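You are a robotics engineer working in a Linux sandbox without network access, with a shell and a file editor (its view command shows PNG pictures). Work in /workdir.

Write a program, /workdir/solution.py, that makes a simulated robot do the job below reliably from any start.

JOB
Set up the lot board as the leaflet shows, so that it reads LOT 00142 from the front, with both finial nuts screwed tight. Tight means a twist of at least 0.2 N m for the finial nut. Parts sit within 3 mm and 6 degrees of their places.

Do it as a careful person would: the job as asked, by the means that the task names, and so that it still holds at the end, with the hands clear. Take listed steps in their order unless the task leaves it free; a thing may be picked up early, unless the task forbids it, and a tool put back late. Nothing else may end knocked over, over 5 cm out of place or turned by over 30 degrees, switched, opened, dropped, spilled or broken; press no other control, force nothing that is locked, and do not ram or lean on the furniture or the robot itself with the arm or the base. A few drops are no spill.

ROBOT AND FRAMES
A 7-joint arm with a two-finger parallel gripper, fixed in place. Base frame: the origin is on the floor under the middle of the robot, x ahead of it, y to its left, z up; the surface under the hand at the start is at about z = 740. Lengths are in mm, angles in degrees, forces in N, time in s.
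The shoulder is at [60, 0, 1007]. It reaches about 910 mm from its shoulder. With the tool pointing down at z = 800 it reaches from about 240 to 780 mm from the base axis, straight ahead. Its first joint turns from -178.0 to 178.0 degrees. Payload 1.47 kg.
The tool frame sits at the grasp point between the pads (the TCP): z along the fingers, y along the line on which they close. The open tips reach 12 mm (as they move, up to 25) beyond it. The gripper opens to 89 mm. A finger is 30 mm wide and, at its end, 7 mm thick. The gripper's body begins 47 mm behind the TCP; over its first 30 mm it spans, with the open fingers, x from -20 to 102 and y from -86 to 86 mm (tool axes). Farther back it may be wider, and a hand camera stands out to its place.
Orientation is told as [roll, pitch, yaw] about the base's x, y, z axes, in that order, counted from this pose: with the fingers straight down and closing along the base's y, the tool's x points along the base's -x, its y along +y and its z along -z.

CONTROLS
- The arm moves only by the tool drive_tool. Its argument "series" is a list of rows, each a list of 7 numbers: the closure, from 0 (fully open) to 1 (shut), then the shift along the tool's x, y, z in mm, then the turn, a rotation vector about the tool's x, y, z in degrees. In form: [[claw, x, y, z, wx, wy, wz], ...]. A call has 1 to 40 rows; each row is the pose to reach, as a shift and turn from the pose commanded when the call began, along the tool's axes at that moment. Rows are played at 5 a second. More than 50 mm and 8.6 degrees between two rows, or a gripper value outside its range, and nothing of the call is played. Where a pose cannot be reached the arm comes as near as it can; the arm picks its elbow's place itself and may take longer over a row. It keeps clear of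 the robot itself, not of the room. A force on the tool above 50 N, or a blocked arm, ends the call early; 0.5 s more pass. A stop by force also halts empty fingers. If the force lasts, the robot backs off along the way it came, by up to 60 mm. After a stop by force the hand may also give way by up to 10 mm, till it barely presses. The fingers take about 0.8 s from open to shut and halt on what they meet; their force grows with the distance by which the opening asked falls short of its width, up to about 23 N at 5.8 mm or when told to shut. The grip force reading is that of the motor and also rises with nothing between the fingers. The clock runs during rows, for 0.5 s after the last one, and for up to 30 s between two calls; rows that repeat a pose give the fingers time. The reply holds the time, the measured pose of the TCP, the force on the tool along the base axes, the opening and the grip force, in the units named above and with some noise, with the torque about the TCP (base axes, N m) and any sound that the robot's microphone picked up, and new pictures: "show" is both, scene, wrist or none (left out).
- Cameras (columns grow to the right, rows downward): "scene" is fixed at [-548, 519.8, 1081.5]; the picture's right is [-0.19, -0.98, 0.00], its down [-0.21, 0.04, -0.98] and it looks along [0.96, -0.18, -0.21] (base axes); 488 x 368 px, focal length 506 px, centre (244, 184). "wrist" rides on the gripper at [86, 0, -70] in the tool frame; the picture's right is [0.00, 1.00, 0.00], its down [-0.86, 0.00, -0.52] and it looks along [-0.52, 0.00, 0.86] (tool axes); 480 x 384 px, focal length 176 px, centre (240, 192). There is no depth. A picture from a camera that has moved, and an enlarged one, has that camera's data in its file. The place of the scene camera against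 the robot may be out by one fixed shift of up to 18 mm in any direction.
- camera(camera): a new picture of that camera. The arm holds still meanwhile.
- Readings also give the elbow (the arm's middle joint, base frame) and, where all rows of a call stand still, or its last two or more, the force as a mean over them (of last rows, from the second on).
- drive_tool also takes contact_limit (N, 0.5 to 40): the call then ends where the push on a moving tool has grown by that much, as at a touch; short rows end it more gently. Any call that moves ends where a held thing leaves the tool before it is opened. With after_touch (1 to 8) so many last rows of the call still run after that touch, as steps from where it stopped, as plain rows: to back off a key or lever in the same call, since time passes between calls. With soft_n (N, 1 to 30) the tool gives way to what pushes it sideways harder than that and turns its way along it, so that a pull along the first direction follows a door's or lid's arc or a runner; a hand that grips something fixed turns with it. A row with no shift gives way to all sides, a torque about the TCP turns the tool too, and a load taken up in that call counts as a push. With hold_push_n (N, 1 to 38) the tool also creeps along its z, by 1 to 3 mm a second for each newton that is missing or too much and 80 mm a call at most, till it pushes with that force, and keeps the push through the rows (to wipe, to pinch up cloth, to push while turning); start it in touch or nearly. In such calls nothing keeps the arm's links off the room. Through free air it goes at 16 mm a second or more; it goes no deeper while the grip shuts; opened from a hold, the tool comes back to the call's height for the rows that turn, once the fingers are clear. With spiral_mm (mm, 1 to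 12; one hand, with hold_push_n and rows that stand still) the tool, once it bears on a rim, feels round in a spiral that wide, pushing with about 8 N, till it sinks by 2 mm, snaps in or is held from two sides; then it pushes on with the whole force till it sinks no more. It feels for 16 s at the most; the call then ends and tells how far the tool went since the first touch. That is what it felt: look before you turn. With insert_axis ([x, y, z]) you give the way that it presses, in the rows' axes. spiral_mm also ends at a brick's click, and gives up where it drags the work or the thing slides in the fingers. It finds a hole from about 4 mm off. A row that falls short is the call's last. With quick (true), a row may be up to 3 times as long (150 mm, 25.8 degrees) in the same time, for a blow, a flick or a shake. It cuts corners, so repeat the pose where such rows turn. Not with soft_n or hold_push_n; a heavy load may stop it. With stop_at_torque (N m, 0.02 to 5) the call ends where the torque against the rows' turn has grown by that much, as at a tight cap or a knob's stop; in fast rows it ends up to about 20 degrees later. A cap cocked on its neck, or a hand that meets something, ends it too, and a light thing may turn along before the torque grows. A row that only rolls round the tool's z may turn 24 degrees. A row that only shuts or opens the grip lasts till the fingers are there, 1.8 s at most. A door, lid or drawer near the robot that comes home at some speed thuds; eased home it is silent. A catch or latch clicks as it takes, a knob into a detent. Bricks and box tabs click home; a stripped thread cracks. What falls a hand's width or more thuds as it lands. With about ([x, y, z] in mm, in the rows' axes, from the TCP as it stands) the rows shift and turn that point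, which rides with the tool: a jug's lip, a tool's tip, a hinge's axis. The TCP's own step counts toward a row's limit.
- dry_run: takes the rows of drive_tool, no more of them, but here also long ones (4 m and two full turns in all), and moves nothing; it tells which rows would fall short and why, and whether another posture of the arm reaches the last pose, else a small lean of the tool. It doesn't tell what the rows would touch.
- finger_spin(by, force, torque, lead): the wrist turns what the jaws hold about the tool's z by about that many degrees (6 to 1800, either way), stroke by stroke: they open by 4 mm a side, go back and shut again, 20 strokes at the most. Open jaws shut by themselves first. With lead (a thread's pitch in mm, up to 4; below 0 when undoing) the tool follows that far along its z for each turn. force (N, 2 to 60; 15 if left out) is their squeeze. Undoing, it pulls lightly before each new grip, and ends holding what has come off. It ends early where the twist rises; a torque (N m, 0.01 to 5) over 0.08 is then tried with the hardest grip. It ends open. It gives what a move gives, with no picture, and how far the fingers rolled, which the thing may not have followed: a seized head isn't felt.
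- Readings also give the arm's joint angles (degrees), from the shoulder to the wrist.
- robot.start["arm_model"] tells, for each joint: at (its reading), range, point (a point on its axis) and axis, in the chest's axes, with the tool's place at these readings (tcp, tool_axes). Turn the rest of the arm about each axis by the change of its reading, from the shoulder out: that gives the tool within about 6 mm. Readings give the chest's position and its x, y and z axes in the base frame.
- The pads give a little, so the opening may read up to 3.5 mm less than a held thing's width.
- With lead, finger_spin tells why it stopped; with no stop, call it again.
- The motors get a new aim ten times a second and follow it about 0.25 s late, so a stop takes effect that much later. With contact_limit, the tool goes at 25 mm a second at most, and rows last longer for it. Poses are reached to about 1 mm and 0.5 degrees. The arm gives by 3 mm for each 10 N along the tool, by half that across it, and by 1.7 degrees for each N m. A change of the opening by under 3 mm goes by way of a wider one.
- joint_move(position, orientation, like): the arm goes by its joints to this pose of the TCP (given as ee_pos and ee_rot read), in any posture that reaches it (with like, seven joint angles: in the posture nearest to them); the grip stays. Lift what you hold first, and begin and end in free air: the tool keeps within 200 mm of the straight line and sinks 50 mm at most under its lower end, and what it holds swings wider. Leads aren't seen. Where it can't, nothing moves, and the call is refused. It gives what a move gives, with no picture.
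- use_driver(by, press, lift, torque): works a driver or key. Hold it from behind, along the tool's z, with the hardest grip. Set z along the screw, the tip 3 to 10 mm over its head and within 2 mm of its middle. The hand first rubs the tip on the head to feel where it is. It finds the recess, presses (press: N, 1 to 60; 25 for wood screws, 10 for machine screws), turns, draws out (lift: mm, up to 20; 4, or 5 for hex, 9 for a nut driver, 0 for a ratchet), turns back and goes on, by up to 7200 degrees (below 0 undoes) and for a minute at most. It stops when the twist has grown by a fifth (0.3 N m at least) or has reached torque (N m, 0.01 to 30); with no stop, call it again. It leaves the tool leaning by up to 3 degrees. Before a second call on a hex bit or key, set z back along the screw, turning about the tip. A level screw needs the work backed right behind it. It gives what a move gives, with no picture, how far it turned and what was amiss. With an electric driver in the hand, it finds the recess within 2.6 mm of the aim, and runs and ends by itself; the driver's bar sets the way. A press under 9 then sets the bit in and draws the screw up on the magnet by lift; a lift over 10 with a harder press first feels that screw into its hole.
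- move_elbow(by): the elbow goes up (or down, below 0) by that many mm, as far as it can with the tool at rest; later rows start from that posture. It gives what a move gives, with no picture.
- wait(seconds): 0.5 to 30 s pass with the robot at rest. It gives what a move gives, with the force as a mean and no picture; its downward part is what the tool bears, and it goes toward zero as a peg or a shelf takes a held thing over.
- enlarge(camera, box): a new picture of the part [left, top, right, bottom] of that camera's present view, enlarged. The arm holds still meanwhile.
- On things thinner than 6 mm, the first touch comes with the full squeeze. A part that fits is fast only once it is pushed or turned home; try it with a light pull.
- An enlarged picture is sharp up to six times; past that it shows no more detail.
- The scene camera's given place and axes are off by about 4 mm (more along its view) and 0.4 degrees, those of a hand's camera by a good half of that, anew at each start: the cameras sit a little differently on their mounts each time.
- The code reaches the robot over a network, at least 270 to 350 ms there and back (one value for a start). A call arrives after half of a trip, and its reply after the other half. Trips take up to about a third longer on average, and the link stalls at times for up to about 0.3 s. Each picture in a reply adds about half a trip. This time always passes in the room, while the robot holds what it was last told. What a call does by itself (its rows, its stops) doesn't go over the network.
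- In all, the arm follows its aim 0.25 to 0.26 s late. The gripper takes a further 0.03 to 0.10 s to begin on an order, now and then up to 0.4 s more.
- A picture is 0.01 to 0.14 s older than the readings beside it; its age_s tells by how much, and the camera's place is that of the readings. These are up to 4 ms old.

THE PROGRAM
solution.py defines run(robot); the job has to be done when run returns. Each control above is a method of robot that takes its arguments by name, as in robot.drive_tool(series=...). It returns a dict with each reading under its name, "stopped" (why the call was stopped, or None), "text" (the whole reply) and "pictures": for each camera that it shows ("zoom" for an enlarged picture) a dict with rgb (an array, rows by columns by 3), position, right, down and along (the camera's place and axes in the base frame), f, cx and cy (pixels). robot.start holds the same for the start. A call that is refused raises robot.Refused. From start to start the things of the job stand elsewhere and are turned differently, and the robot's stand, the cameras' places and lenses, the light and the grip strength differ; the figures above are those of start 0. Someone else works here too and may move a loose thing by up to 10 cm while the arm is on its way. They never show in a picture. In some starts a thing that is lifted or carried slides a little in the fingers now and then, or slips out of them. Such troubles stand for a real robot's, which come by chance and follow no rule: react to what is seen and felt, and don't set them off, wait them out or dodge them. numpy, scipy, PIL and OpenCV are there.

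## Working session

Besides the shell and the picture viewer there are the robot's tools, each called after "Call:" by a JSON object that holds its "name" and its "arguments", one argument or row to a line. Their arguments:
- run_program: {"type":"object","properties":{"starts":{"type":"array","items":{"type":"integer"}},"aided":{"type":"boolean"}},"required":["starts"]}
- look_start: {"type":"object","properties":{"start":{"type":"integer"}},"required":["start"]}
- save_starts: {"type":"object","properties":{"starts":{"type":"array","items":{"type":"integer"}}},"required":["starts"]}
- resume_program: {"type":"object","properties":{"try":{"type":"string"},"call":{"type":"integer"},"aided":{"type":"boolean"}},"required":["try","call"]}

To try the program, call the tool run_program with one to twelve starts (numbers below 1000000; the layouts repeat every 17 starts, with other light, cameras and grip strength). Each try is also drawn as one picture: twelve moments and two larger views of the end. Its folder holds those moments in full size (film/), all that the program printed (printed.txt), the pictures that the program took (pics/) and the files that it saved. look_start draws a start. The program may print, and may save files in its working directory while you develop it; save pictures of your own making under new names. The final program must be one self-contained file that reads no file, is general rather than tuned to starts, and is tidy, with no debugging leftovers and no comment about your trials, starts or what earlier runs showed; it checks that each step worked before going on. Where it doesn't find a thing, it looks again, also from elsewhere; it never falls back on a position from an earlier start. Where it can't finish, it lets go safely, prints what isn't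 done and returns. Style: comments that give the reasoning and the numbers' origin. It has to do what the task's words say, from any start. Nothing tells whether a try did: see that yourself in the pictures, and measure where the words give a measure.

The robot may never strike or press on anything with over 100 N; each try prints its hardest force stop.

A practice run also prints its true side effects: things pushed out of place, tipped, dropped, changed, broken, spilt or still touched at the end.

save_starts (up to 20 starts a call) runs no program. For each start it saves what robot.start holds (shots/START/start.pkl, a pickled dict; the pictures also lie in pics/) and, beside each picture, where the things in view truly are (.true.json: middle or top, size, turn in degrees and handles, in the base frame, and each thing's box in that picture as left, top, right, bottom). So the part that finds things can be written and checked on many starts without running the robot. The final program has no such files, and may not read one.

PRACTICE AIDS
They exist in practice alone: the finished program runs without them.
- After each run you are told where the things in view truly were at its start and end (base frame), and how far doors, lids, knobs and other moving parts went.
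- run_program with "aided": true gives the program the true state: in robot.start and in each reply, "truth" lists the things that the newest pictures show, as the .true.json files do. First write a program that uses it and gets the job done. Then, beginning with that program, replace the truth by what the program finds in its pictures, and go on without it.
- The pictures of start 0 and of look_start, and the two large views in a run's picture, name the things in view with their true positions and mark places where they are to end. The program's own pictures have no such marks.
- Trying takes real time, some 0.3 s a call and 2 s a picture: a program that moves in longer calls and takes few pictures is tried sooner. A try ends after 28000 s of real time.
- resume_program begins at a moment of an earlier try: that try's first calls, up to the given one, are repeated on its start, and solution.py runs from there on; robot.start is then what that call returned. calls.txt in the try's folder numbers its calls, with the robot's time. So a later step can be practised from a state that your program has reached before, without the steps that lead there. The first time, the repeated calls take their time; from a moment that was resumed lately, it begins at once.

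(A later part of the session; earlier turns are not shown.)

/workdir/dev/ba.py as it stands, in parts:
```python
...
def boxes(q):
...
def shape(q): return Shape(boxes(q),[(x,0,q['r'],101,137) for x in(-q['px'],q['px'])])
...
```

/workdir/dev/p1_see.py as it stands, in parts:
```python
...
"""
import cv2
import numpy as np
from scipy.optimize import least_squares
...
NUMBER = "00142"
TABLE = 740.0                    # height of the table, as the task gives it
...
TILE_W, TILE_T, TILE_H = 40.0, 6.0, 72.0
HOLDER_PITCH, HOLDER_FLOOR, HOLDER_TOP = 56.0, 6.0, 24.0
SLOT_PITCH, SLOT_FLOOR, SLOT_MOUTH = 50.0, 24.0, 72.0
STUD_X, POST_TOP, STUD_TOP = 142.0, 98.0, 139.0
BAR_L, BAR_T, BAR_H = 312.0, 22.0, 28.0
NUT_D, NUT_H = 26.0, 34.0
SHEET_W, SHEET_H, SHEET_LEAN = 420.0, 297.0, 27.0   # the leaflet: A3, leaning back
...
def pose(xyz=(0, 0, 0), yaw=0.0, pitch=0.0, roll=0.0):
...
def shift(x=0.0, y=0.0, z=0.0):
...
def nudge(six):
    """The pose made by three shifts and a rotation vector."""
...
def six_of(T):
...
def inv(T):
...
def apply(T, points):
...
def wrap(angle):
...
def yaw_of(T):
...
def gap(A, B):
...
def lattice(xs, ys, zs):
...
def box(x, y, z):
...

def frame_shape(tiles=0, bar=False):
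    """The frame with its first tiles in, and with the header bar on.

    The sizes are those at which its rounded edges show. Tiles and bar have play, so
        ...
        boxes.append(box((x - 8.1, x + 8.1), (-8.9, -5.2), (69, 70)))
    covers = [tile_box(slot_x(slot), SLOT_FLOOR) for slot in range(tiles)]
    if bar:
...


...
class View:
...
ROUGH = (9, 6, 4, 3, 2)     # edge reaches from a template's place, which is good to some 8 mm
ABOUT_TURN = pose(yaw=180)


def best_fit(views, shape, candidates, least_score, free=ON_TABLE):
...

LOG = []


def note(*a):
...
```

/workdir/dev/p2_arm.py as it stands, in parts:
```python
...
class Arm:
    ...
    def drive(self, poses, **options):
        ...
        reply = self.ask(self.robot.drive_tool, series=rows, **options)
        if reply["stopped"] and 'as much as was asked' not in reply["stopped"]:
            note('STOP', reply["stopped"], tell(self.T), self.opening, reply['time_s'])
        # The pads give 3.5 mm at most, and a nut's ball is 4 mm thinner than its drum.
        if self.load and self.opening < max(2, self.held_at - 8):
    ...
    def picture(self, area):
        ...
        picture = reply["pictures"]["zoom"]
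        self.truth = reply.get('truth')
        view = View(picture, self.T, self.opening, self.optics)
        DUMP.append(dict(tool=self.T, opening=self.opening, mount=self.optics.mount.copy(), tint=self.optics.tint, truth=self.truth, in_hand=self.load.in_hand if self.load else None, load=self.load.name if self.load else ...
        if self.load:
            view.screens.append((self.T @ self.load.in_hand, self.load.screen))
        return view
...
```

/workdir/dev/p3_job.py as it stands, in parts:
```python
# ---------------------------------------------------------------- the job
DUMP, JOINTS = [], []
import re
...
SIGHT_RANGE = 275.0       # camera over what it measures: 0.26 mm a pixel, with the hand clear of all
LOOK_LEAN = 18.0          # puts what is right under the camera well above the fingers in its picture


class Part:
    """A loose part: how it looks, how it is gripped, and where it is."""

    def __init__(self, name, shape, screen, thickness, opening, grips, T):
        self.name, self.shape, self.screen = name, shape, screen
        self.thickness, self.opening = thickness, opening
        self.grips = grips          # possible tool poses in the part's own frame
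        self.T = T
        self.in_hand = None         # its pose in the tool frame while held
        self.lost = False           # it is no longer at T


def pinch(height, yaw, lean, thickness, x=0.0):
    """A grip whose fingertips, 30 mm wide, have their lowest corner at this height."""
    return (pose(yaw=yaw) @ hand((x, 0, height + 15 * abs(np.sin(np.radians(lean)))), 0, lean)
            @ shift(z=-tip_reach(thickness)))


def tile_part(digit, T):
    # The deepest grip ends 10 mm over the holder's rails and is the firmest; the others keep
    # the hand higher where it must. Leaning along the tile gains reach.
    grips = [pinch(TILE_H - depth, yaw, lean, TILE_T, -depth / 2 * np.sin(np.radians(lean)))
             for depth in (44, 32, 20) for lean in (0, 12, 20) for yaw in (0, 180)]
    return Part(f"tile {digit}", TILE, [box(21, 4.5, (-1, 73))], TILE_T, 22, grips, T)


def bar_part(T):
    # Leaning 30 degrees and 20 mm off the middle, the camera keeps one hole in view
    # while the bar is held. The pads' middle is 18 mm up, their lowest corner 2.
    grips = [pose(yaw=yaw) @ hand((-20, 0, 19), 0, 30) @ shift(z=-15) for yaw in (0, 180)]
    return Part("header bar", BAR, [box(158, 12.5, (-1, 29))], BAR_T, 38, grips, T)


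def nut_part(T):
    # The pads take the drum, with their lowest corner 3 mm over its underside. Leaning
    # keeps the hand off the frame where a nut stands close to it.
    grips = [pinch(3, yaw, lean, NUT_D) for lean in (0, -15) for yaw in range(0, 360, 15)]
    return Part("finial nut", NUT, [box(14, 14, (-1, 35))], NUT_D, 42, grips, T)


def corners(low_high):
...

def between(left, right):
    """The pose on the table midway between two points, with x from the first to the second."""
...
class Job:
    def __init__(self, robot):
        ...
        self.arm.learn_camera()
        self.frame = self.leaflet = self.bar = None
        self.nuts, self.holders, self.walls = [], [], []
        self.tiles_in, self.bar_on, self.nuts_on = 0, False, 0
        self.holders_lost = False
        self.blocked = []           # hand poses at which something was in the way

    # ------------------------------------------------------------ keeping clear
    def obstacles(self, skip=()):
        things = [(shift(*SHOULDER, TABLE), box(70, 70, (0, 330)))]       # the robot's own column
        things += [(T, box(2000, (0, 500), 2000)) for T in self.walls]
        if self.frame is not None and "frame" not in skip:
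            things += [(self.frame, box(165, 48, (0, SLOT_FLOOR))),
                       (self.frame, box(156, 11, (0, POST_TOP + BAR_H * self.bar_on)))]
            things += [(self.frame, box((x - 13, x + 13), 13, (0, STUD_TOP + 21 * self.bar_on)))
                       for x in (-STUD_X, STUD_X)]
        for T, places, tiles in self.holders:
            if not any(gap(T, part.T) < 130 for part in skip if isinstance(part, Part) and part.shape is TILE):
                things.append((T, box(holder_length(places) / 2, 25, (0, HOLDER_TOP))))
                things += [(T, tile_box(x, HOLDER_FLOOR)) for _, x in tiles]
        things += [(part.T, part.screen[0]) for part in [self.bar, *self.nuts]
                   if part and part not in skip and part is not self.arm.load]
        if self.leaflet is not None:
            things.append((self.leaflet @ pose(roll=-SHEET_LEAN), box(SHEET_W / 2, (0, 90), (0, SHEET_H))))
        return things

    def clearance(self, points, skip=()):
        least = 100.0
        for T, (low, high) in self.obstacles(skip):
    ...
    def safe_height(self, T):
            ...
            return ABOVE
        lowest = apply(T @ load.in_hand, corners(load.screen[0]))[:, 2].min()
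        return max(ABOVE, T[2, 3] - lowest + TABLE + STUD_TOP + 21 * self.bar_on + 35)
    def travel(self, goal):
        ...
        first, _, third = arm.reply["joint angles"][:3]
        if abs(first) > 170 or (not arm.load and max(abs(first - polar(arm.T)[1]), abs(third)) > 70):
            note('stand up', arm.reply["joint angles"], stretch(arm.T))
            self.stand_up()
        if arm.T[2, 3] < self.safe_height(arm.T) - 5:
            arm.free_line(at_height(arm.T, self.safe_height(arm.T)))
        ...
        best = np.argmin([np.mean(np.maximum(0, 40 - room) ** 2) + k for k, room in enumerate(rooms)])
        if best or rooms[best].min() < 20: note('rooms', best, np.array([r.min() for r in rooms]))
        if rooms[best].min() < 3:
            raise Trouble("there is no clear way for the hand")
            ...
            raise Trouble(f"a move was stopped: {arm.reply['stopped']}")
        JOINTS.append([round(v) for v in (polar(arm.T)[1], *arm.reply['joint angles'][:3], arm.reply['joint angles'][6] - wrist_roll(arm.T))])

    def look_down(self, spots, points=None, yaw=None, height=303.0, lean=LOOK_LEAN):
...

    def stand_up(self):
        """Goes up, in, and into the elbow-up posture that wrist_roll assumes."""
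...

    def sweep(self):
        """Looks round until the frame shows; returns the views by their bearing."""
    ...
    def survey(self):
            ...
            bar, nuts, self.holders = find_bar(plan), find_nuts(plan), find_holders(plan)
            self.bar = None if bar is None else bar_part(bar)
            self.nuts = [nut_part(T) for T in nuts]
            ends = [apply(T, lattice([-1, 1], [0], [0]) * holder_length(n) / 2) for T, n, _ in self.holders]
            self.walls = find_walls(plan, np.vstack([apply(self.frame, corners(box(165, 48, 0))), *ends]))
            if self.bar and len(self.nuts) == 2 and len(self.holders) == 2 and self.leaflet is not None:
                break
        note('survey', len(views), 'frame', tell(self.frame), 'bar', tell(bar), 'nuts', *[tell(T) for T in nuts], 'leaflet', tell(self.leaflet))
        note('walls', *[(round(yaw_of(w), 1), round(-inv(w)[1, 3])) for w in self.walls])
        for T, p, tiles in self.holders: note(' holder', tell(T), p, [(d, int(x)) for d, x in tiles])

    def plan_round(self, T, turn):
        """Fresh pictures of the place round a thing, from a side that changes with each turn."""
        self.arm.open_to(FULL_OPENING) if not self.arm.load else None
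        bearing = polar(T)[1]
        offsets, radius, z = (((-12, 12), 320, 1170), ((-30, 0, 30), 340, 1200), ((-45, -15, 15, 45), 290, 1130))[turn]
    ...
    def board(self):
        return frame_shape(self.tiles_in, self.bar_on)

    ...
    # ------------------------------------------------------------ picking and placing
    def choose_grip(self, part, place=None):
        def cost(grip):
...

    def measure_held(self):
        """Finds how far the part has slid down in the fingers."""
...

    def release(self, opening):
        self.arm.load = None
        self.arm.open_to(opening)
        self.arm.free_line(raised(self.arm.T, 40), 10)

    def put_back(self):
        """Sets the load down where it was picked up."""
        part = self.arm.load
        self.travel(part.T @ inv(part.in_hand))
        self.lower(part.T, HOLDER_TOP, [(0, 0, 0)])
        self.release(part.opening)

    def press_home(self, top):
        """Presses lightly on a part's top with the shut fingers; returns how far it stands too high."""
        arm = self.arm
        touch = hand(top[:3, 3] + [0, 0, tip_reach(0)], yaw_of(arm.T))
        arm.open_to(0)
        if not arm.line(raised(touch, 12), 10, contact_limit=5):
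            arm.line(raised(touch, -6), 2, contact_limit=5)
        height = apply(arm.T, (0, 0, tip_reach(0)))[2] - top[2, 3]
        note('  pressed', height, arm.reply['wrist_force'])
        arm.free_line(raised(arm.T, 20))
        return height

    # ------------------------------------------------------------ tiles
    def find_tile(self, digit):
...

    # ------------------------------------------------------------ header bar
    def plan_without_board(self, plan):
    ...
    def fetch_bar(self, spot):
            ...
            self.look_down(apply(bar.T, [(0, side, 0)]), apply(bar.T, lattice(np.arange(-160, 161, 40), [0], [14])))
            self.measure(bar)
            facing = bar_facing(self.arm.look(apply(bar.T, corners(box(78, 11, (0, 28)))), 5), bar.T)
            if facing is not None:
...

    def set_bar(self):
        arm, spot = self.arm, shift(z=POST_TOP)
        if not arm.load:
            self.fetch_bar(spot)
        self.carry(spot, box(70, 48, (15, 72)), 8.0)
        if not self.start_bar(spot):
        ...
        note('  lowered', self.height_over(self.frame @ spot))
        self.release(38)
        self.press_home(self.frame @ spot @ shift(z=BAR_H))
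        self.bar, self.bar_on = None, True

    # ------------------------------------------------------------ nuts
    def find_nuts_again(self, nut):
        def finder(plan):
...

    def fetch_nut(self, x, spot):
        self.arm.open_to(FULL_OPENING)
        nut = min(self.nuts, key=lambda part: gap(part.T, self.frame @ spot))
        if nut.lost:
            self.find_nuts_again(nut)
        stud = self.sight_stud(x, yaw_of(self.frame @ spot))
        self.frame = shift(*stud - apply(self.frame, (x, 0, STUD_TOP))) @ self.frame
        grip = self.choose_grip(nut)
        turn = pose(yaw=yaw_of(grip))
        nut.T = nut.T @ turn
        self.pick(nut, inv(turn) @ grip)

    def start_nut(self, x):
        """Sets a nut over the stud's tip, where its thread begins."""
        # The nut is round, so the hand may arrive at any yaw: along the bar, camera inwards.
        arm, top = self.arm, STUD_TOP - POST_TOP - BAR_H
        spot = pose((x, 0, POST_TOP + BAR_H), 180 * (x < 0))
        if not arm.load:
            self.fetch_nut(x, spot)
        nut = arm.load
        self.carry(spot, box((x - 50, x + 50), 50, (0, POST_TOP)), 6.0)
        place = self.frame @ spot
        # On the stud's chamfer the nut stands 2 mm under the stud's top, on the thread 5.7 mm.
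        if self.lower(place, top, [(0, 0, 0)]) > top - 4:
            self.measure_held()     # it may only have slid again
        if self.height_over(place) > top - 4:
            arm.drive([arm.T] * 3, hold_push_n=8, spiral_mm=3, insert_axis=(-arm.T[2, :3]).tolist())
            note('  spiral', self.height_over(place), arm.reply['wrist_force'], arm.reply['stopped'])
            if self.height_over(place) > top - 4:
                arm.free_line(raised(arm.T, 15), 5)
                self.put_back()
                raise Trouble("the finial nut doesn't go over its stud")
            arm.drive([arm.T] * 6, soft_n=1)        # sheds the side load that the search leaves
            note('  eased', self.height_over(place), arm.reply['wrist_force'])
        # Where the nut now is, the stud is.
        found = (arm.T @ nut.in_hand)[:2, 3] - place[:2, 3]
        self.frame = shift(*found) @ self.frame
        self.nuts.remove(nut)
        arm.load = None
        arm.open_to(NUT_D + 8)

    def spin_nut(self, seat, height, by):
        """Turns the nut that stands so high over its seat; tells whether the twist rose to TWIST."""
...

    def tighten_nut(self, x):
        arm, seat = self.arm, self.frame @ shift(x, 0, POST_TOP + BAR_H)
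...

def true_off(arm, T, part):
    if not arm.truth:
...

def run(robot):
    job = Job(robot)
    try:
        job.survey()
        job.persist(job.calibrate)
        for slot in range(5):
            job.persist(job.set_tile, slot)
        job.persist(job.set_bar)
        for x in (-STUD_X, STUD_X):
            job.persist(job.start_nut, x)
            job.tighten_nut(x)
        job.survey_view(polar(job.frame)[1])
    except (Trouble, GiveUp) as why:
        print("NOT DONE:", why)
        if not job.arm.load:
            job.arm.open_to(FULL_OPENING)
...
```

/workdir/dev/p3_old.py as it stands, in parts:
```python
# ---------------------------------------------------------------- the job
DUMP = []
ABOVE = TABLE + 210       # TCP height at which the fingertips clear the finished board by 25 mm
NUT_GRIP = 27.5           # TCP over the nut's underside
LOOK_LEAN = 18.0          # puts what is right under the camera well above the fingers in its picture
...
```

```bash
cd /workdir && python3 - <<'E'
s=open('dev/p1_see.py').read()
s=s.replace('''def frame_shape(tiles=0, bar=False):
    """The frame with its first tiles in, and with the header bar on.
''','''def frame_shape(filled=(), bar=False):
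    """The frame with tiles in some slots, and perhaps with the header bar on.
''').replace("for slot in range(tiles)]","for slot in filled]")
s=s.replace('''ABOUT_TURN = pose(yaw=180)
''','''ABOUT_TURN = pose(yaw=180)
END_OVER_END = pose((0, 0, TILE_H), pitch=180)
''')
open('dev/p1_see.py','w').write(s)

s=open('dev/p3_job.py').read()
def sub(a,b,n=1):
    global s
    assert s.count(a)>=1,a
    s=s.replace(a,b)
def block(start,end,new):
    global s
    i=s.index(start); j=s.index(end,i)
    s=s[:i]+new+s[j:]

block('class Part:','def between(','''class Part:
    """A loose part: how it looks, how it is gripped, and where it is."""

    def __init__(self, name, material, shape, thickness, grips, T):
        self.name, self.material, self.shape = name, material, shape
        self.bounds = np.array([shape.hull.min(0) - 1, shape.hull.max(0) + 1])
        self.thickness = thickness
        self.grips = grips          # possible tool poses in the part's own frame, while it stands
        self.T = T
        self.in_hand = None         # its pose in the tool frame, once it has been gripped
        self.lost = False           # it is no longer known to stand at T


def pinch(height, yaw, lean, thickness, x=0.0):
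    """A grip whose fingertips, 30 mm wide, have their lowest corner at this height."""
    return (pose(yaw=yaw) @ hand((x, 0, height + 15 * abs(np.sin(np.radians(lean)))), 0, lean)
            @ shift(z=-tip_reach(thickness)))


def tile_part(digit, T):
    # The deepest grip ends 10 mm over the holder's rails and is the firmest; the others keep
    # the hand higher where it must. Leaning along the tile gains reach.
    grips = [pinch(TILE_H - depth, yaw, lean, TILE_T, -depth / 2 * np.sin(np.radians(lean)))
             for depth in (44, 32, 20) for lean in (0, 12, 20) for yaw in (0, 180)]
    return Part(f"tile {digit}", digit, TILE, TILE_T, grips, T)


def bar_part(T):
    # Leaning 30 degrees and 20 mm off the middle, the camera keeps one hole in view
    # while the bar is held. The pads' middle is 18 mm up, their lowest corner 2.
    grips = [pose(yaw=yaw) @ hand((-20, 0, 19), 0, 30) @ shift(z=-15) for yaw in (0, 180)]
    return Part("header bar", "dark wood", BAR, BAR_T, grips, T)


def nut_part(T):
    # The pads take the drum, with their lowest corner 3 mm over its underside. Leaning
    # keeps the hand off the frame where a nut stands close to it.
    grips = [pinch(3, yaw, lean, NUT_D) for lean in (0, -15) for yaw in range(0, 360, 15)]
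    return Part("finial nut", "brass", NUT, NUT_D, grips, T)


def missing(part):
    part.lost = True
    return part


# For a part that has fallen over: the widths by which it can be held along its axes, points
# 1 mm apart in what the pads can bear on, and the ways to set it down with what each costs.
WIDTHS = {TILE: {0: TILE_W, 1: TILE_T, 2: TILE_H}, NUT: {0: NUT_D}}
CORES = {TILE: lattice(np.arange(-19.5, 20), np.arange(-2.5, 3), np.arange(0.5, TILE_H)),
         NUT: lattice(np.arange(-12.5, 13), np.arange(-1.5, 2), np.arange(1.5, 16))}
RESTS = {TILE: [(0, np.eye(4)), (40, pose((0, -36, 3), roll=-90)), (70, pose((0, 36, 3), roll=90))],
         NUT: [(0, np.eye(4)), (40, pose((0, -17, 13), roll=-90))]}


def fingertips(T, opening):
    """The outer corners of the fingertips, allowing for 5 mm of travel."""
    return apply(T, lattice([-15, 15], np.array([-1, 1]) * (opening / 2 + 12), [tip_reach(opening)]))


def over_table(T, opening):
    """Whether the hand leans no further than the arm can follow, and its body clears the table."""
    body = hand_hull(opening)
    return T[2, 2] < -0.47 and apply(T, body[body[:, 2] < 0])[:, 2].min() > TABLE + 6


def side_grips(part):
    """Grips on a part that lies anyhow, as (tool pose, width, square mm under each pad)."""
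    core = apply(part.T, CORES[part.shape])
    centre = core.mean(0)
    for axis, width in WIDTHS[part.shape].items():
        across = part.T[:3, axis]
        if abs(across[2]) > 0.4:
            continue
        for y in (across, -across):
            square = pose(centre, np.degrees(np.arctan2(-y[0], y[1])), roll=np.degrees(np.arcsin(y[2])))
            for along, lean, _ in lattice(np.arange(-18, 19, 6), np.arange(-60, 61, 15), [0]):
                T = square @ hand((along, 0, 0), 0, lean) @ shift(z=-tip_reach(width))
                sink = fingertips(T, width)[:, 2].min() - max(TABLE + 1.2, centre[2] - 12)
                T = shift(*-sink * square[:3, 2] / square[2, 2]) @ T
                x, _, z = apply(inv(T), core).T
                area = np.sum((abs(x) < 15) & (z < tip_reach(width))) / width
                if area > 15 and over_table(T, width + 16):
                    yield T, width, area


def same_place(A, B):
    """Within what the job allows: 3 mm and 6 degrees."""
    return gap(A, B) < 3 and np.linalg.norm(six_of(inv(A) @ B)[3:]) < 6


''')

block('        self.frame = self.leaflet = self.bar = None','    def clearance(','''        self.frame = self.leaflet = self.bar = None
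        self.nuts, self.holders, self.walls = [], [], []
        self.tile = self.nut = None     # the ones being set
        self.filled, self.bar_on = set(), False
        self.holders_lost = False
        self.blocked = []               # hand poses at which something was in the way

    # ------------------------------------------------------------ keeping clear
    def obstacles(self, skip=()):
        """Poses and boxes. skip holds parts, "frame" or "holders"."""
        things = [(shift(*SHOULDER, TABLE), box(70, 70, (0, 330)))]       # the robot's own column
        things += [(T, box(2000, (0, 500), 2000)) for T in self.walls]
        if self.frame is not None and "frame" not in skip:
            things += [(self.frame, part) for part in (
                box(165, 48, (0, 14)), box(156, 19, (0, 26)), box(156, 11, (0, POST_TOP + BAR_H * self.bar_on)))]
            things += [(self.frame, box((x - 13, x + 13), 13, (0, STUD_TOP + 21 * self.bar_on)))
                       for x in (-STUD_X, STUD_X)]
        for T, places, tiles in self.holders * ("holders" not in skip):
            things.append((T, box(holder_length(places) / 2, 25, (0, HOLDER_TOP))))
            things += [(T, tile_box(x, HOLDER_FLOOR)) for _, x in tiles]
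        things += [(part.T, part.bounds) for part in [self.bar, *self.nuts]
                   if part and not part.lost and part not in skip and part is not self.arm.load]
        if self.leaflet is not None:
            things.append((self.leaflet @ pose(roll=-SHEET_LEAN), box(SHEET_W / 2, (0, 90), (0, SHEET_H))))
        return things

''')
sub('load.screen[0]','load.bounds'); sub('part.screen[0]','part.bounds')
sub('''        if abs(first) > 170 or (not arm.load and max(abs(first - polar(arm.T)[1]), abs(third)) > 70):
            note('stand up', arm.reply["joint angles"], stretch(arm.T))
            self.stand_up()
''','''        if abs(first) > 170 or (not arm.load and max(abs(first - polar(arm.T)[1]), abs(third)) > 70):
            note('stand up', arm.reply["joint angles"], stretch(arm.T))
            self.stand_up(476, 1080)        # there they are in line, and turn back with the hand at rest
''')
block('    def stand_up(self):','    def sweep(','''    def stand_up(self, radius, z):
        """Goes up to this radius and height, and into the elbow-up posture that wrist_roll assumes."""
        arm = self.arm
        bearing = polar(arm.T)[1]
        if self.frame is not None:      # keep off the walls
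            bearing = np.clip(bearing, *polar(self.frame)[1] + np.array([-15, 15]))
        place = from_polar(radius, bearing, z)
        try:
            arm.free_line(at_height(arm.T, z))
        except Trouble:         # with joint 1 at its end, the way across is the only one
            if arm.T[2, 3] < self.safe_height(arm.T) - 20:
                raise
        arm.free_line(shift(*(place - arm.T[:3, 3])) @ arm.T)
        posture = np.array([bearing, (radius - 476) / 6, 0, 105, 0, 90, 0])

        def take(like):
            return arm.ask(self.robot.joint_move, position=place.tolist(), like=like.tolist(),
                           orientation=[0, 0, wrap(bearing + 180)])
        try:
            take(posture)
        except Trouble:         # too far for one move
            take((posture + arm.reply["joint angles"]) / 2)
            take(posture)

''')
sub('        self.stand_up()\n        seen','        self.stand_up(300, 1170)\n        seen')
sub('''            self.bar = None if bar is None else bar_part(bar)
            self.nuts = [nut_part(T) for T in nuts]
''','''            self.bar = missing(bar_part(self.frame)) if bar is None else bar_part(bar)
            self.nuts = [nut_part(T) for T in nuts] + [missing(nut_part(self.frame)) for _ in range(2 - len(nuts))]
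''')
sub("            if self.bar and len(self.nuts) == 2 and len(self.holders) == 2 and self.leaflet is not None:\n","            if bar is not None and len(nuts) == len(self.holders) == 2 and self.leaflet is not None:\n")
sub("'bar', tell(bar),","'bar', tell(self.bar.T),")
sub('''        for T, p, tiles in self.holders: note(' holder', tell(T), p, [(d, int(x)) for d, x in tiles])
''','''        note('holders', *[(tell(T).round().tolist(), p, [(d, int(x)) for d, x in tiles]) for T, p, tiles in self.holders])
        if len(self.holders) < 2:
            raise Trouble("a tile holder isn't to be seen")
''')
sub("        self.arm.open_to(FULL_OPENING) if not self.arm.load else None\n","")
sub("frame_shape(self.tiles_in, self.bar_on)","frame_shape(self.filled, self.bar_on)")
sub("        if best or rooms[best].min() < 20: note('rooms', best, np.array([r.min() for r in rooms]))\n","")
sub("        JOINTS.append([round(v) for v in (polar(arm.T)[1], *arm.reply['joint angles'][:3], arm.reply['joint angles'][6] - wrist_roll(arm.T))])\n","")
sub("DUMP, JOINTS = [], []","DUMP = []")

block('    def choose_grip(','    def measure_held(','''    def was_blocked(self, goal):
        misses = [six_of(inv(T) @ goal) for T in self.blocked]
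        return any(np.linalg.norm(miss[:3]) < 15 and np.linalg.norm(miss[3:]) < 35 for miss in misses)

    def choose_grip(self, part, place=None):
        opening, height = part.thickness + 16, part.T[2, 3] - TABLE
        grips, skip = part.grips, [part]
        if part.shape is TILE and height > SLOT_FLOOR - 3:
            skip.append("frame")
            grips = [grip for grip in grips if fingertips(grip, TILE_T)[:, 2].min() + height > SLOT_MOUTH]
        elif part.shape is TILE and height > 3:
            skip.append("holders")

        def cost(grip):
            total = self.strain(part.T @ grip, opening, skip) + 100 * self.was_blocked(part.T @ grip)
            if place is not None:
                total += self.strain(place @ grip, opening, [part, "frame"])
            return total + 60 * (1 + grip[2, 2]) + 2 * grip[2, 3]       # upright and deep, if it can be
        grip = min(grips, key=cost)
        note('  grip', part.name, grip[2, 3], grip[2, 2], cost(grip) - 2 * grip[2, 3], self.clearance(apply(part.T @ grip, hand_hull(opening)), skip), 'roll', wrist_roll(part.T @ grip), None if place is None else wrist_roll(place @ grip))
        return grip

    def views_of(self, part):
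        views = [self.arm.look(apply(part.T, corners(part.bounds)), 15)]
        if part.shape is BAR:
            holes = apply(part.T, lattice([-STUD_X, STUD_X], [0], [BAR_H]))
            views += [self.arm.look([hole], 26) for hole in holes[views[0].shows(holes)]]
        if part.shape is TILE:
            views[0].screens += [(T, holder_shape(places, [x for _, x in tiles]).boxes)
                                 for T, places, tiles in self.holders] + [(self.frame, self.board().boxes)]
        return views

    def lose(self, part, why):
        part.lost = True
        raise Trouble(f"the {part.name} {why}")

    def stands_near(self, part):
        """Fits the part, from a place that is good to some 10 mm, in pictures from above."""
        views = self.views_of(part)
        T, support = fit_near(views, part.shape, part.T, ON_TABLE if part.shape is BAR else UPRIGHT,
                              (5, 3, 2, 1), (0, -7, 7), (0, -5, 5))
        top = {TILE: lattice(np.arange(-17, 18, 2), [-1, 1], [TILE_H]),
               BAR: lattice(np.arange(-130, 131, 4), [-8, 8], [BAR_H]),
               NUT: lattice([-6, 0, 6], [-6, 0, 6], [25])}[part.shape]
        colour = share(views, apply(T, top), part.material)
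        note('  measure', part.name, tell(T), support, colour, six_of(inv(part.T) @ T)[[0, 1, 5]], 'true', true_off(self.arm, T, part))
        if support < 0.55 or colour < 0.3:
            return False
        part.T = T
        return True

    def pick(self, part, grip):
        """Measures a standing part and takes it."""
        arm, yaw = self.arm, yaw_of(part.T @ grip)
        if part.shape is BAR:
            holes = [self.sight(hole_centre, part.T @ shift(x, 0, BAR_H), yaw) for x in (-STUD_X, STUD_X)]
            if any(hole is None for hole in holes) or abs(np.linalg.norm(holes[0] - holes[1]) - 2 * STUD_X) > 3:
                self.lose(part, "isn't where it was")
            note('  holes', np.linalg.norm(holes[0] - holes[1]), six_of(inv(part.T) @ between(*holes))[[0, 1, 5]], 'true', true_off(arm, between(*holes), part))
            part.T = between(*holes)
        else:
            self.look_down([part.T[:3, 3]], apply(part.T, corners(part.bounds)), yaw)
            if not self.stands_near(part):
                self.lose(part, "isn't where it was")
        self.approach(part, part.T @ grip, part.thickness)
        # A last look with the fingertips just over the part, in case it has been moved.
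        T, support = fit(self.views_of(part), part.shape, part.T, UPRIGHT, (3, 2, 1))
        note('  last look', support, six_of(inv(part.T) @ T)[:2])
        if support < 0.45 or gap(T, part.T) > 2.5:
            self.lose(part, "has moved")
        self.grasp(part, part.T @ grip, part.thickness)

    def approach(self, part, goal, width):
        """Brings the fingers, open by 8 mm on each side, to 40 mm over a grip."""
        self.arm.open_to(width + 16)
        self.travel(goal)
        if self.arm.line(raised(goal, 40), 10, contact_limit=5):
            self.blocked.append(goal)
            self.lose(part, "has something in the way over it")

    def grasp(self, part, goal, width):
        arm = self.arm
        arm.settle(raised(goal, 38), within=1.0)
        if arm.line(goal, 5, contact_limit=4) and arm.T[2, 3] > goal[2, 3] + 2:
            self.blocked.append(goal)
            self.lose(part, "was in the fingers' way")
        arm.settle(goal)
        arm.open_to(0)
        note('  gripped', arm.opening, six_of(inv(goal) @ arm.T), arm.reply['wrist_force'])
        if abs(arm.opening - width + 1) > 3:
            arm.open_to(width + 16)
            self.lose(part, "wasn't between the fingers")
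        # The pads centre and square the part across themselves; the rest stays as it stood.
        off = six_of(inv(arm.T) @ goal) * [1, 0, 1, 0, 1, 0]
        part.in_hand, arm.load, arm.held_at = nudge(off) @ inv(goal) @ part.T, part, arm.opening
        arm.free_line(raised(arm.T, 30), 6)

''')
block('    def release(self, opening):','    def press_home(','''    def release(self, opening):
        self.arm.load = None
        self.arm.open_to(opening)
        self.arm.free_line(raised(self.arm.T, 40), 10)

    def put_back(self):
        """Sets the load down where it was picked up."""
        part = self.arm.load
        self.travel(part.T @ inv(part.in_hand))
        self.lower(part.T, HOLDER_TOP, [(0, 0, 0)])
        self.release(self.arm.held_at + 16)

''')
block('    # ------------------------------------------------------------ tiles','    # ------------------------------------------------------------ header bar','''    # ------------------------------------------------------------ fallen and moved parts
    def screened(self, view, part):
        """The view without the things that hide the part or could be taken for it."""
        view.screens += [(T, [low_high]) for T, low_high in self.obstacles([part]) if low_high[1, 2] > 27]
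        return view

    def hunt(self, part):
        """Looks for a tile or a nut from above: where it was last, then all over the table."""
        middle, tried = polar(self.frame)[1], []
        grid = [from_polar(r, middle + turn, TABLE) for r in (330, 600) for turn in (-45, -15, 15, 45)]
        area = TILE_W * TILE_H if part.shape is TILE else NUT_D * NUT_H
        for spot in [part.T[:3, 3], *sorted(grid, key=lambda spot: np.linalg.norm(spot - part.T[:3, 3]))]:
            self.look_down(np.linspace(spot, from_polar(420, middle, TABLE), 8)[:4], [spot], height=400)
            view = self.screened(self.arm.look(), part)
            patches = [patch for patch in find_patches(view, part.material, view.eye(), 300, 2)
                       if 0.15 < 4 * len(patch) / area < 2]
            note('  patches', *[np.r_[patch.mean(0)[:2], 4 * len(patch)].round() for patch in patches])
            for near in [patch.mean(0) for patch in patches[:3]]:
                if sum(np.linalg.norm(near - other) < 30 for other in tried) < 2:
                    tried.append(near)
                    if self.examine(part, near):
                        return
        raise Trouble(f"the {part.name} isn't to be seen")

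    def examine(self, part, near):
        """Sees a point from three sides; tells whether the part lies there, and finds how."""
        views, round_it = [], near + [pose(yaw=yaw)[:3, 0] * 110 for yaw in range(0, 360, 30)]
        for _ in range(3):
            self.look_down([spot for spot in round_it
                            if all(np.linalg.norm((spot - view.eye())[:2]) > 135 for view in views)], [near])
            views.append(self.screened(self.arm.look([near], 75), part))
        T, support = fit_loose(views, part.shape, part.material, near)
        colour = share(views, apply(T, CORES[part.shape][::50]), part.material)
        note('  examine', part.name, apply(T, part.bounds.mean(0)), T[2, :3], support, colour, 'true', true_off(self.arm, T, part))
        if support < 0.55 or colour < 0.4:
            return False
        if part.shape is NUT:       # it is round, so its x may as well be level
            T = T @ pose(yaw=np.degrees(np.arctan2(T[2, 0], -T[2, 1])))
        part.T = rested(T, part.shape)
        return True

    def read_face(self, tile):
        """Turns the tile's pose to match its digit. Face down, which end is its top stays a guess."""
        for T in sorted((tile.T, tile.T @ ABOUT_TURN), key=lambda T: polar(T @ shift(y=-100))[0]):
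            if T[2, 1] > 0.4:       # this face is underneath
                continue
            points = apply(T, corners(tile.bounds))
            self.look_down(apply(T, lattice([0, -40, 40], [-140, -100], [TILE_H / 2])), points)
            view = self.arm.look(points, 8)
            seen = inv(T) @ fit([view], TILE, T, (0, 2), (2, 1))[0]
            inks = [stroke_ink(view, T @ seen @ turn, tile.material) for turn in (np.eye(4), END_OVER_END)]
            note('  face', np.array(inks), six_of(seen)[:3])
            if max(inks) > INKED:
                tile.T = T if inks[0] > inks[1] else T @ END_OVER_END
                return
            tile.T = T @ ABOUT_TURN

    def free_spots(self):
        """A few places on the table that have bare table round them."""
        self.look_down([from_polar(400, polar(self.frame)[1], TABLE)], height=420)
        view = self.arm.look()
        plan = Plan([view], view.eye(), 330)
        bare = np.pad(cv2.medianBlur(np.uint8(plan.maps(0, "table")[0] > 0.3), 3), 1)
        room = CELL * cv2.distanceTransform(bare, cv2.DIST_L2, 5)[1:-1, 1:-1].ravel()
        # A tile that topples reaches 72 mm; the arm is most at ease some 450 mm out.
        score = np.minimum(room, 75) - abs(np.linalg.norm(plan.cells[:, :2] - SHOULDER, axis=1) - 450) / 8
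        spots = []
        for _ in range(5):
            spots.append(plan.cells[score.argmax()])
            note('  spot', spots[-1], room[score.argmax()])
            score[np.linalg.norm(plan.cells - spots[-1], axis=1) < 40] = -np.inf
        return spots

    def tip(self, part):
        """Takes a lying part by its sides and sets it down on a free spot.

        Where the hand has room to lean, it leans over by a right angle, which stands the part
        up. Otherwise it lays the part flat, for a better grip next time.
        """
        arm, plans = self.arm, []
        for goal, width, area in side_grips(part):
            if self.clearance(apply(goal, hand_hull(width + 16)), [part]) < 1:
                continue
            strain = self.strain(goal, width + 16, [part], 15) + 300 / area + 100 * self.was_blocked(goal)
            for cost, rest in RESTS[part.shape]:
                end = shift(z=TABLE) @ rest @ inv(part.T) @ goal
                drop = max(0, TABLE + 1 - fingertips(end, width)[:, 2].min())
                if drop < (4 if part.shape is NUT else 1) and over_table(raised(end, drop), width + 16):
                    plans.append((strain + cost + drop - 10 * (goal[2, 2] + end[2, 2] + 2) * -1, goal, width, rest, raised(end, drop)))
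        if not plans:
            raise GiveUp(f"the {part.name} has fallen where it can't be gripped")
        cost, goal, width, rest, end = min(plans, key=lambda plan: plan[0])
        end = min((pose((*spot[:2], 0), yaw) @ end for spot in self.free_spots() for yaw in range(0, 360, 20)),
                  key=lambda T: self.strain(T, width + 16, [part], 40) + (wrist_roll(T) / 60) ** 2)
        note('  tip', cost, width, 'leans', np.degrees(np.arccos(-0.9999 * np.array([goal[2, 2], end[2, 2]]))), 'rest', rest[2, :3], 'roll', wrist_roll(goal), wrist_roll(end), 'end', tell(end), self.strain(end, width + 16, [part], 40))
        try:
            self.approach(part, goal, width)
        except Trouble:
            self.blocked.append(goal)
            raise
        self.grasp(part, goal, width)
        note('  joints', arm.reply['joint angles'], 'true', true_off(arm, arm.T @ part.in_hand, part))
        self.travel(end)
        if not arm.line(raised(end, 8), 10, contact_limit=4):
            arm.settle(raised(end, 6))
            arm.line(raised(end, -3), 1, contact_limit=2.5)
        note('  joints', arm.reply['joint angles'], six_of(inv(end) @ arm.T), arm.opening)
        part.T = arm.T @ part.in_hand
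        self.release(width + 16)

    def stands_at(self, part, T):
        self.look_down([T[:3, 3]])
        was, part.T = part.T, T
        if not self.stands_near(part):
            part.T = was
        return part.T is not was

    def recover(self, part, seats):
        """Finds a tile or a nut that has fallen or been moved, and leaves it standing.

        seats are poses into which it may have fallen.
        """
        for _ in range(6):
            self.arm.open_to(FULL_OPENING)
            if not any(self.stands_at(part, T) for T in seats if np.linalg.norm((T - part.T)[:2, 3]) < 40):
                self.hunt(part)
            if part.shape is TILE:
                self.read_face(part)
            if part.T[2, 2] > 0.999:
                part.lost = False
                return
            self.tip(part)
        raise Trouble(f"the {part.name} won't stand")

    # ------------------------------------------------------------ tiles
    def find_tile(self, digit):
        """Looks at the holders from the side until one shows the digit's tile and its face."""
        if self.holders_lost:
            self.find_holders_again()
        order = sorted(range(len(self.holders)), key=lambda k: digit not in dict(self.holders[k][2]))
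        for k in order:
            T, places, tiles = self.holders[k]
            near = np.sign(apply(inv(T), (*SHOULDER, 0))[1])
            for side in (130 * near, 90 * near, -90 * near):
                self.look_down(apply(T, lattice([-40, 0, 40], [side], [0])),
                               apply(T, lattice(np.linspace(-0.5, 0.5, 9) * holder_length(places), [0], [0, 78])))
                view = self.arm.look(apply(T, corners(box(holder_length(places) / 2, 25, (0, 78)))), 12)
                T, support, tiles = fit_holder([view], T, places, [x for _, x in tiles])
                note(' holder', tell(T), support, [(d, int(x)) for d, x in tiles])
                if support < 0.4:
                    self.holders_lost = True
                    raise Trouble("a tile holder isn't where it was")
                self.holders[k] = T, places, tiles
                if digit not in dict(tiles):
                    break
                x = dict(tiles)[digit]
                facing = tile_facing(view, T @ shift(x, 0, HOLDER_FLOOR))
                if facing is not None:
                    tiles.remove((digit, x))
                    return tile_part(digit, facing)
        return None

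    def find_holders_again(self):
        for k, (T, places, _) in enumerate(self.holders):
            def finder(plan):
                plan.take(self.frame, 165, 48)
                return next((h for h in find_holders(plan) if h[1] == places), None)
            self.holders[k] = self.search("tile holder", T, finder)
        self.holders_lost = False

    def seat(self, slot):
        return self.frame @ shift(slot_x(slot), 0, SLOT_FLOOR)

    def fetch_tile(self, slot):
        """Takes the slot's tile from its holder or from where it has got to, unless it is in the slot."""
        digit = NUMBER[slot]
        self.arm.open_to(FULL_OPENING)
        if self.tile and self.tile.lost and self.tile.in_hand is None:      # gone before it was gripped
            self.tile, self.holders_lost = None, True
        if self.tile is None:
            self.tile = self.find_tile(digit)
        if self.tile is None:
            self.holders_lost = True
            self.tile = self.find_tile(digit) or missing(tile_part(digit, self.frame))
        tile = self.tile
        if tile.lost:
            grooves = [T @ shift(apply(inv(T), tile.T[:3, 3])[0], 0, HOLDER_FLOOR) for T, _, _ in self.holders]
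            self.recover(tile, [self.seat(k) for k in range(5) if k not in self.filled] + grooves)
        if not same_place(tile.T, self.seat(slot)):
            self.pick(tile, self.choose_grip(tile, self.seat(slot)))

    def insert_tile(self, slot):
        arm, x, depth = self.arm, slot_x(slot), SLOT_MOUTH - SLOT_FLOOR
        self.carry(shift(x, 0, SLOT_FLOOR), box((x - 60, x + 60), 48, (15, 72)))
        # The fingertips stop 4 mm over the mouth, and the slot guides the tile the rest of the way.
        tips = fingertips(inv(arm.load.in_hand), TILE_T)[:, 2].min()
        # The mouth leaves 2.5 mm each way; along the slot the tile's place in the pads is least sure.
        for along in (0, 2, -2, 4, -4):
            place = self.seat(slot) @ shift(along)
            if self.lower(place, depth, [(-20, 0, 0), (20, 0, 0)], depth + 4 - tips) < depth - 10:
                self.tile.T = self.seat(slot)
                return self.release(TILE_T + 12)
            arm.free_line(raised(arm.T, 15), 10)
        self.put_back()         # it may have turned in the pads
        self.lose(self.tile, "doesn't go into its slot")

    def set_tile(self, slot):
        if not self.arm.load:
            self.fetch_tile(slot)
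        if self.arm.load:
            self.insert_tile(slot)
        height = self.press_home(self.seat(slot) @ shift(z=TILE_H))
        if height < -2:
            self.lose(self.tile, "isn't in its slot")
        if height > 2:
            self.tile.T = raised(self.seat(slot), max(height, 4))
            raise Trouble(f"the {self.tile.name} sticks in its slot")
        self.filled.add(slot)
        self.tile = None

    def read_board(self):
        """Reads the number from the front, and sets a tile again if it doesn't show its digit."""
        points = apply(self.frame, corners(box(125, 3, (SLOT_FLOOR, POST_TOP))))
        self.look_down(apply(self.frame, lattice([0, -40, 40], [-130, -100], [0])), points)
        view = self.arm.look(points, 8)
        for slot, digit in enumerate(NUMBER):
            ink = max(stroke_ink(view, self.seat(slot) @ shift(z=z), digit) for z in (-3, 0, 3))
            note('  reads', digit, ink)
            if ink < INKED:
                self.filled.discard(slot)
                self.tile = missing(tile_part(digit, self.seat(slot)))
                self.tile.in_hand = np.eye(4)
                self.persist(self.set_tile, slot)

''')
sub('''            self.measure(bar)
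''','''            if not self.stands_near(bar):
                self.lose(bar, "isn't where it was")
''')
sub('''        touch = hand(top[:3, 3] + [0, 0, tip_reach(0)], yaw_of(arm.T))
        arm.open_to(0)
''','''        touch = hand(top[:3, 3] + [0, 0, tip_reach(0)], yaw_of(arm.T))
        if np.linalg.norm((touch - arm.T)[:2, 3]) > 40:
            touch = min((touch @ pose(yaw=turn) for turn in range(0, 360, 30)),
                        key=lambda T: self.strain(T, 0, ["frame"]))
            self.travel(touch)
        arm.open_to(0)
''')
sub('''        self.press_home(self.frame @ spot @ shift(z=BAR_H))
        self.bar, self.bar_on = None, True
''','''        self.bar.T = self.frame @ spot

    def set_bar(self):
        spot = shift(z=POST_TOP)
        if self.bar.lost and gap(at_height(self.bar.T, TABLE), self.frame) < 15:    # it may be on the studs
            self.bar.lost = not self.stands_at(self.bar, self.frame @ spot)
        if not self.arm.load and (self.bar.lost or not same_place(self.bar.T, self.frame @ spot)):
            self.fetch_bar(spot)
        if self.arm.load:
            self.mount_bar(spot)
        top = self.frame @ spot @ shift(z=BAR_H)
        height = self.press_home(top)
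        if height > 2:          # pressing on each end frees a bar that sticks askew
            height = [self.press_home(top @ shift(x)) for x in (-115, 115, 0)][-1]
        if height < -2:
            self.lose(self.bar, "isn't on the studs")
        if height > 2:
            raise Trouble("the header bar sticks on the studs")
        self.bar, self.bar_on = None, True
''')
sub('''    def set_bar(self):
        arm, spot = self.arm, shift(z=POST_TOP)
        if not arm.load:
            self.fetch_bar(spot)
''','''    def mount_bar(self, spot):
        arm = self.arm
''')
sub("self.release(38)","self.release(BAR_T + 16)")
block('    def find_nuts_again(','    def spin_nut(','''    def fetch_nut(self, x, spot):
        """Takes a nut, unless it has fallen onto its stud."""
        nut, seat = self.nut, self.frame @ spot @ shift(z=THREAD)
        self.arm.open_to(FULL_OPENING)
        if nut.lost:
            self.recover(nut, [seat])
        if gap(nut.T, seat) < 3:
            return
        stud = self.sight_stud(x, yaw_of(self.frame @ spot))
        self.frame = shift(*stud - apply(self.frame, (x, 0, STUD_TOP))) @ self.frame
        grip = self.choose_grip(nut)
        turn = pose(yaw=yaw_of(grip))
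        nut.T = nut.T @ turn
        self.pick(nut, inv(turn) @ grip)

    def start_nut(self, x, spot):
        """Sets the nut over the stud's tip, where its thread begins."""
        arm, nut, top = self.arm, self.nut, STUD_TOP - POST_TOP - BAR_H
        self.carry(spot, box((x - 50, x + 50), 50, (0, POST_TOP)), 6.0)
        if arm.opening < arm.held_at - 2:
            self.put_back()
            self.lose(nut, "has slid till it hangs by its ball")
        place = self.frame @ spot
        # On the stud's chamfer the nut stands 2 mm under the stud's top, on the thread 5.7 mm.
        if self.lower(place, top, [(0, 0, 0)]) > top - 4:
            self.measure_held()     # it may only have slid again
        if self.height_over(place) > top - 4:
            arm.drive([arm.T] * 3, hold_push_n=8, spiral_mm=3, insert_axis=(-arm.T[2, :3]).tolist())
            note('  spiral', self.height_over(place), arm.reply['wrist_force'], arm.reply['stopped'])
            if self.height_over(place) > top - 4:
                arm.free_line(raised(arm.T, 15), 5)
                self.put_back()
                self.lose(nut, "doesn't go over its stud")
            arm.drive([arm.T] * 6, soft_n=1)        # sheds the side load that the search leaves
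            note('  eased', self.height_over(place), arm.reply['wrist_force'])
        # Where the nut now is, the stud is.
        self.frame = shift(*(arm.T @ nut.in_hand - place)[:2, 3]) @ self.frame
        nut.T, arm.load = self.frame @ spot @ shift(z=THREAD), None
        arm.open_to(NUT_D + 8)

''')
block('    def tighten_nut(','def true_off(','''    def tighten_nut(self, seat):
        arm, height = self.arm, THREAD
        if gap(arm.T, seat) > 50:
            arm.open_to(NUT_D + 8)
            self.travel(min((hand(seat[:3, 3], yaw_of(seat) + turn) for turn in range(0, 360, 30)),
                            key=lambda T: self.strain(raised(T, NUT_GRIP), NUT_D, ["frame", self.nut])))
        for _ in range(3):
            # Three times two turns take up the thread; the rest is for finding its start.
            tight = any(self.spin_nut(seat, height - 2 * k * PITCH, 720) for k in range(6))
            self.release(NUT_D + 16)
            height = self.press_home(seat @ shift(z=NUT_H))
            if tight and abs(height) < 2:
                return
            if height < -2:
                self.lose(self.nut, "has come off its stud")
            arm.open_to(NUT_D + 8)
            if tight:       # stiff while still high: it has started askew, so back it off
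                self.spin_nut(seat, height, -360)
        raise GiveUp("a finial nut doesn't screw down")

    def set_nut(self, x):
        # The nut is round, so the hand may arrive at any yaw: along the bar, camera inwards.
        spot = pose((x, 0, POST_TOP + BAR_H), 180 * (x < 0))
        self.nut = self.nut or min(self.nuts, key=lambda nut: gap(nut.T, self.frame @ spot) + 1000 * nut.lost)
        if not self.arm.load:
            self.fetch_nut(x, spot)
        if self.arm.load:
            self.start_nut(x, spot)
        self.tighten_nut(self.frame @ spot)
        self.nuts.remove(self.nut)
        self.nut = None

    # ------------------------------------------------------------ the whole
    def persist(self, step, *args):
        """Does a step, with more tries after a trouble."""
        for _ in range(8):
            try:
                if self.arm.load and self.arm.load.lost:        # still held by its sides
                    self.put_back()
                return step(*args)
            except Trouble as why:
                print(f"Trying again: {why}.")
                note('TROUBLE', why, tell(self.arm.T), self.arm.reply['time_s'])
        raise GiveUp("the step has failed eight times")

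    def stand_clear(self):
        """Sets down what the hand holds, and takes it away from the things."""
        arm = self.arm
        if arm.load:
            with suppress(Trouble):
                self.put_back()
        with suppress(Trouble):
            if arm.load:        # no way back, so onto whatever is below
                arm.line(at_height(arm.T, TABLE), 10, contact_limit=4)
                self.release(arm.held_at + 16)
            self.survey_view(polar(arm.T if self.frame is None else self.frame)[1])


''')
i=s.index('def run(robot):')
s=s[:i]+'''def run(robot):
    job = Job(robot)
    steps = [("finding the things", job.survey), ("measuring the frame", job.calibrate),
             *[(f"tile {digit} in slot {slot + 1}", job.set_tile, slot) for slot, digit in enumerate(NUMBER)],
             ("reading the number", job.read_board), ("the header bar", job.set_bar),
             ("the left finial nut", job.set_nut, -STUD_X), ("the right finial nut", job.set_nut, STUD_X)]
    try:
        while steps:
            job.persist(*steps[0][1:])
            steps.pop(0)
        print(f"Done: the board reads LOT {NUMBER}, and both finial nuts are tight.")
    except GiveUp as why:
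        print(f"Stopped: {why}. Not done: {', '.join(step[0] for step in steps)}.")
    job.stand_clear()
'''
sub("LOOK_LEAN = 18.0 ","INKED = 0.35              # log brightness by which a digit's strokes are darker than its tile, at least\nLOOK_LEAN = 18.0 ")
sub("strain + cost + drop - 10 * (goal[2, 2] + end[2, 2] + 2) * -1, goal, width, rest, raised(end, drop)))","strain + cost + drop + 10 * (goal[2, 2] + end[2, 2]),\n                                  goal, width, rest, raised(end, drop)))")
i=s.index('def true_off('); j=s.index('def run(robot)')
dbg=s[i:j]; s=s[:i]+s[j:]
s=s.replace("DUMP = []\nimport re\n","")
open('dev/p3_job.py','w').write(s)

a=open('dev/p1_see.py').read()
i=a.index('\n\nLOG = []'); dbg1=a[i:]; a=a[:i]
a=a.replace('import cv2\n','from contextlib import suppress\n\nimport cv2\n')
open('dev/p1_see.py','w').write(a)
b=open('dev/p2_arm.py').read()
b=b.replace("self.load.screen))","[self.load.bounds]))")
b=b.replace('''        if reply["stopped"] and 'as much as was asked' not in reply["stopped"]:
            note('STOP', reply["stopped"], tell(self.T), self.opening, reply['time_s'])
''','''        note('STOP', reply["stopped"], tell(self.T), self.opening, reply['time_s']) if reply["stopped"] and 'as much as was asked' not in reply["stopped"] else None
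''')
b=b.replace('''        self.truth = reply.get('truth')
''','').replace('''        DUMP.append(dict(tool=self.T, opening=self.opening, mount=self.optics.mount.copy(), tint=self.optics.tint, truth=self.truth, in_hand=self.load.in_hand if self.load else None, load=self.load.name if self.load else None))
''','''        note_view(self, reply)
''')
open('dev/p2_arm.py','w').write(b)
open('dev/p4_debug.py','w').write('\n\nimport re, pickle\nDUMP = []'+dbg1+'\n\n'+dbg+'''def note_view(self, reply):
    self.truth = reply.get('truth')
    DUMP.append(dict(tool=self.T, opening=self.opening, mount=self.optics.mount.copy(), tint=self.optics.tint, truth=self.truth, in_hand=self.load.in_hand if self.load else None, load=self.load.name if self.load else None))


def logged(f):
    def g(robot):
        try:
            f(robot)
        finally:
            pickle.dump(DUMP, open('dump.pkl', 'wb'))
            open('log.txt', 'w').write('\\n'.join(LOG))
    return g


run = logged(run)
''')
E
cat > dev/build.sh <<'E'
cd /workdir/dev; cat p1_see.py p2_arm.py p3_job.py p4_debug.py $1 > ../solution.py; python3 -m py_compile ../solution.py
E
cat > dev/final.sh <<'E'
cd /workdir/dev; cat p1_see.py p2_arm.py p3_job.py | grep -vE '^\s*note(_view)?\(' > ../solution.py; python3 -m py_compile ../solution.py
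E
sh dev/build.sh; grep -n "screen\b\|\.opening\b.*part\|part\.opening" solution.py | head; python3 -c "import solution"; python3 -m pyflakes solution.py 2>&1 | head
```

```text
1437:        note('  held', part.name, six_of(inv(T) @ slid)[2], support, 'far', six_of(inv(T) @ far)[2], far_support, arm.opening, 'true', true_off(arm, T, part))
python3.13: No module named pyflakes
```

```bash
cd /workdir && cat > dev/e4.py <<'E'


# practice harness: lets go of parts in mid-carry
DROP_SHAPES = (TILE, NUT)
_carry = Job.carry
_rng = np.random.default_rng()


def carry(self, spot, area, slack=0.0):
    arm, part = self.arm, self.arm.load
    if part.shape in DROP_SHAPES and not getattr(part, 'dropped', False):
        part.dropped = True
        goal = self.frame @ spot @ inv(part.in_hand)
        up = at_height(arm.T, self.safe_height(arm.T))
        arm.free_line(up)
        path = arm.swing_path(at_height(goal, self.safe_height(goal)))
        k = int(_rng.uniform(0.1, 1.0) * len(path))
        if k > 3:
            arm.follow(path[:k - 3])
        rest = [within_reach(T) for T in path[max(0, k - 3):k + 3]]
        wide = 1 - (arm.opening + 8) / FULL_OPENING
        rows = [[float(1 if i < 2 else wide), *map(float, six_of(inv(arm.T) @ T))] for i, T in enumerate(rest)]
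        arm.ask(self.robot.drive_tool, series=rows)
        arm.claw, arm.load = wide, None
        part.T, part.lost = arm.T @ part.in_hand, True
        note('FORCED', part.name, k, len(path), tell(part.T))
        raise Trouble("forced drop")
    return _carry(self, spot, area, slack)


Job.carry = carry
E
sh dev/build.sh e4.py
```

```text
(no output)
```

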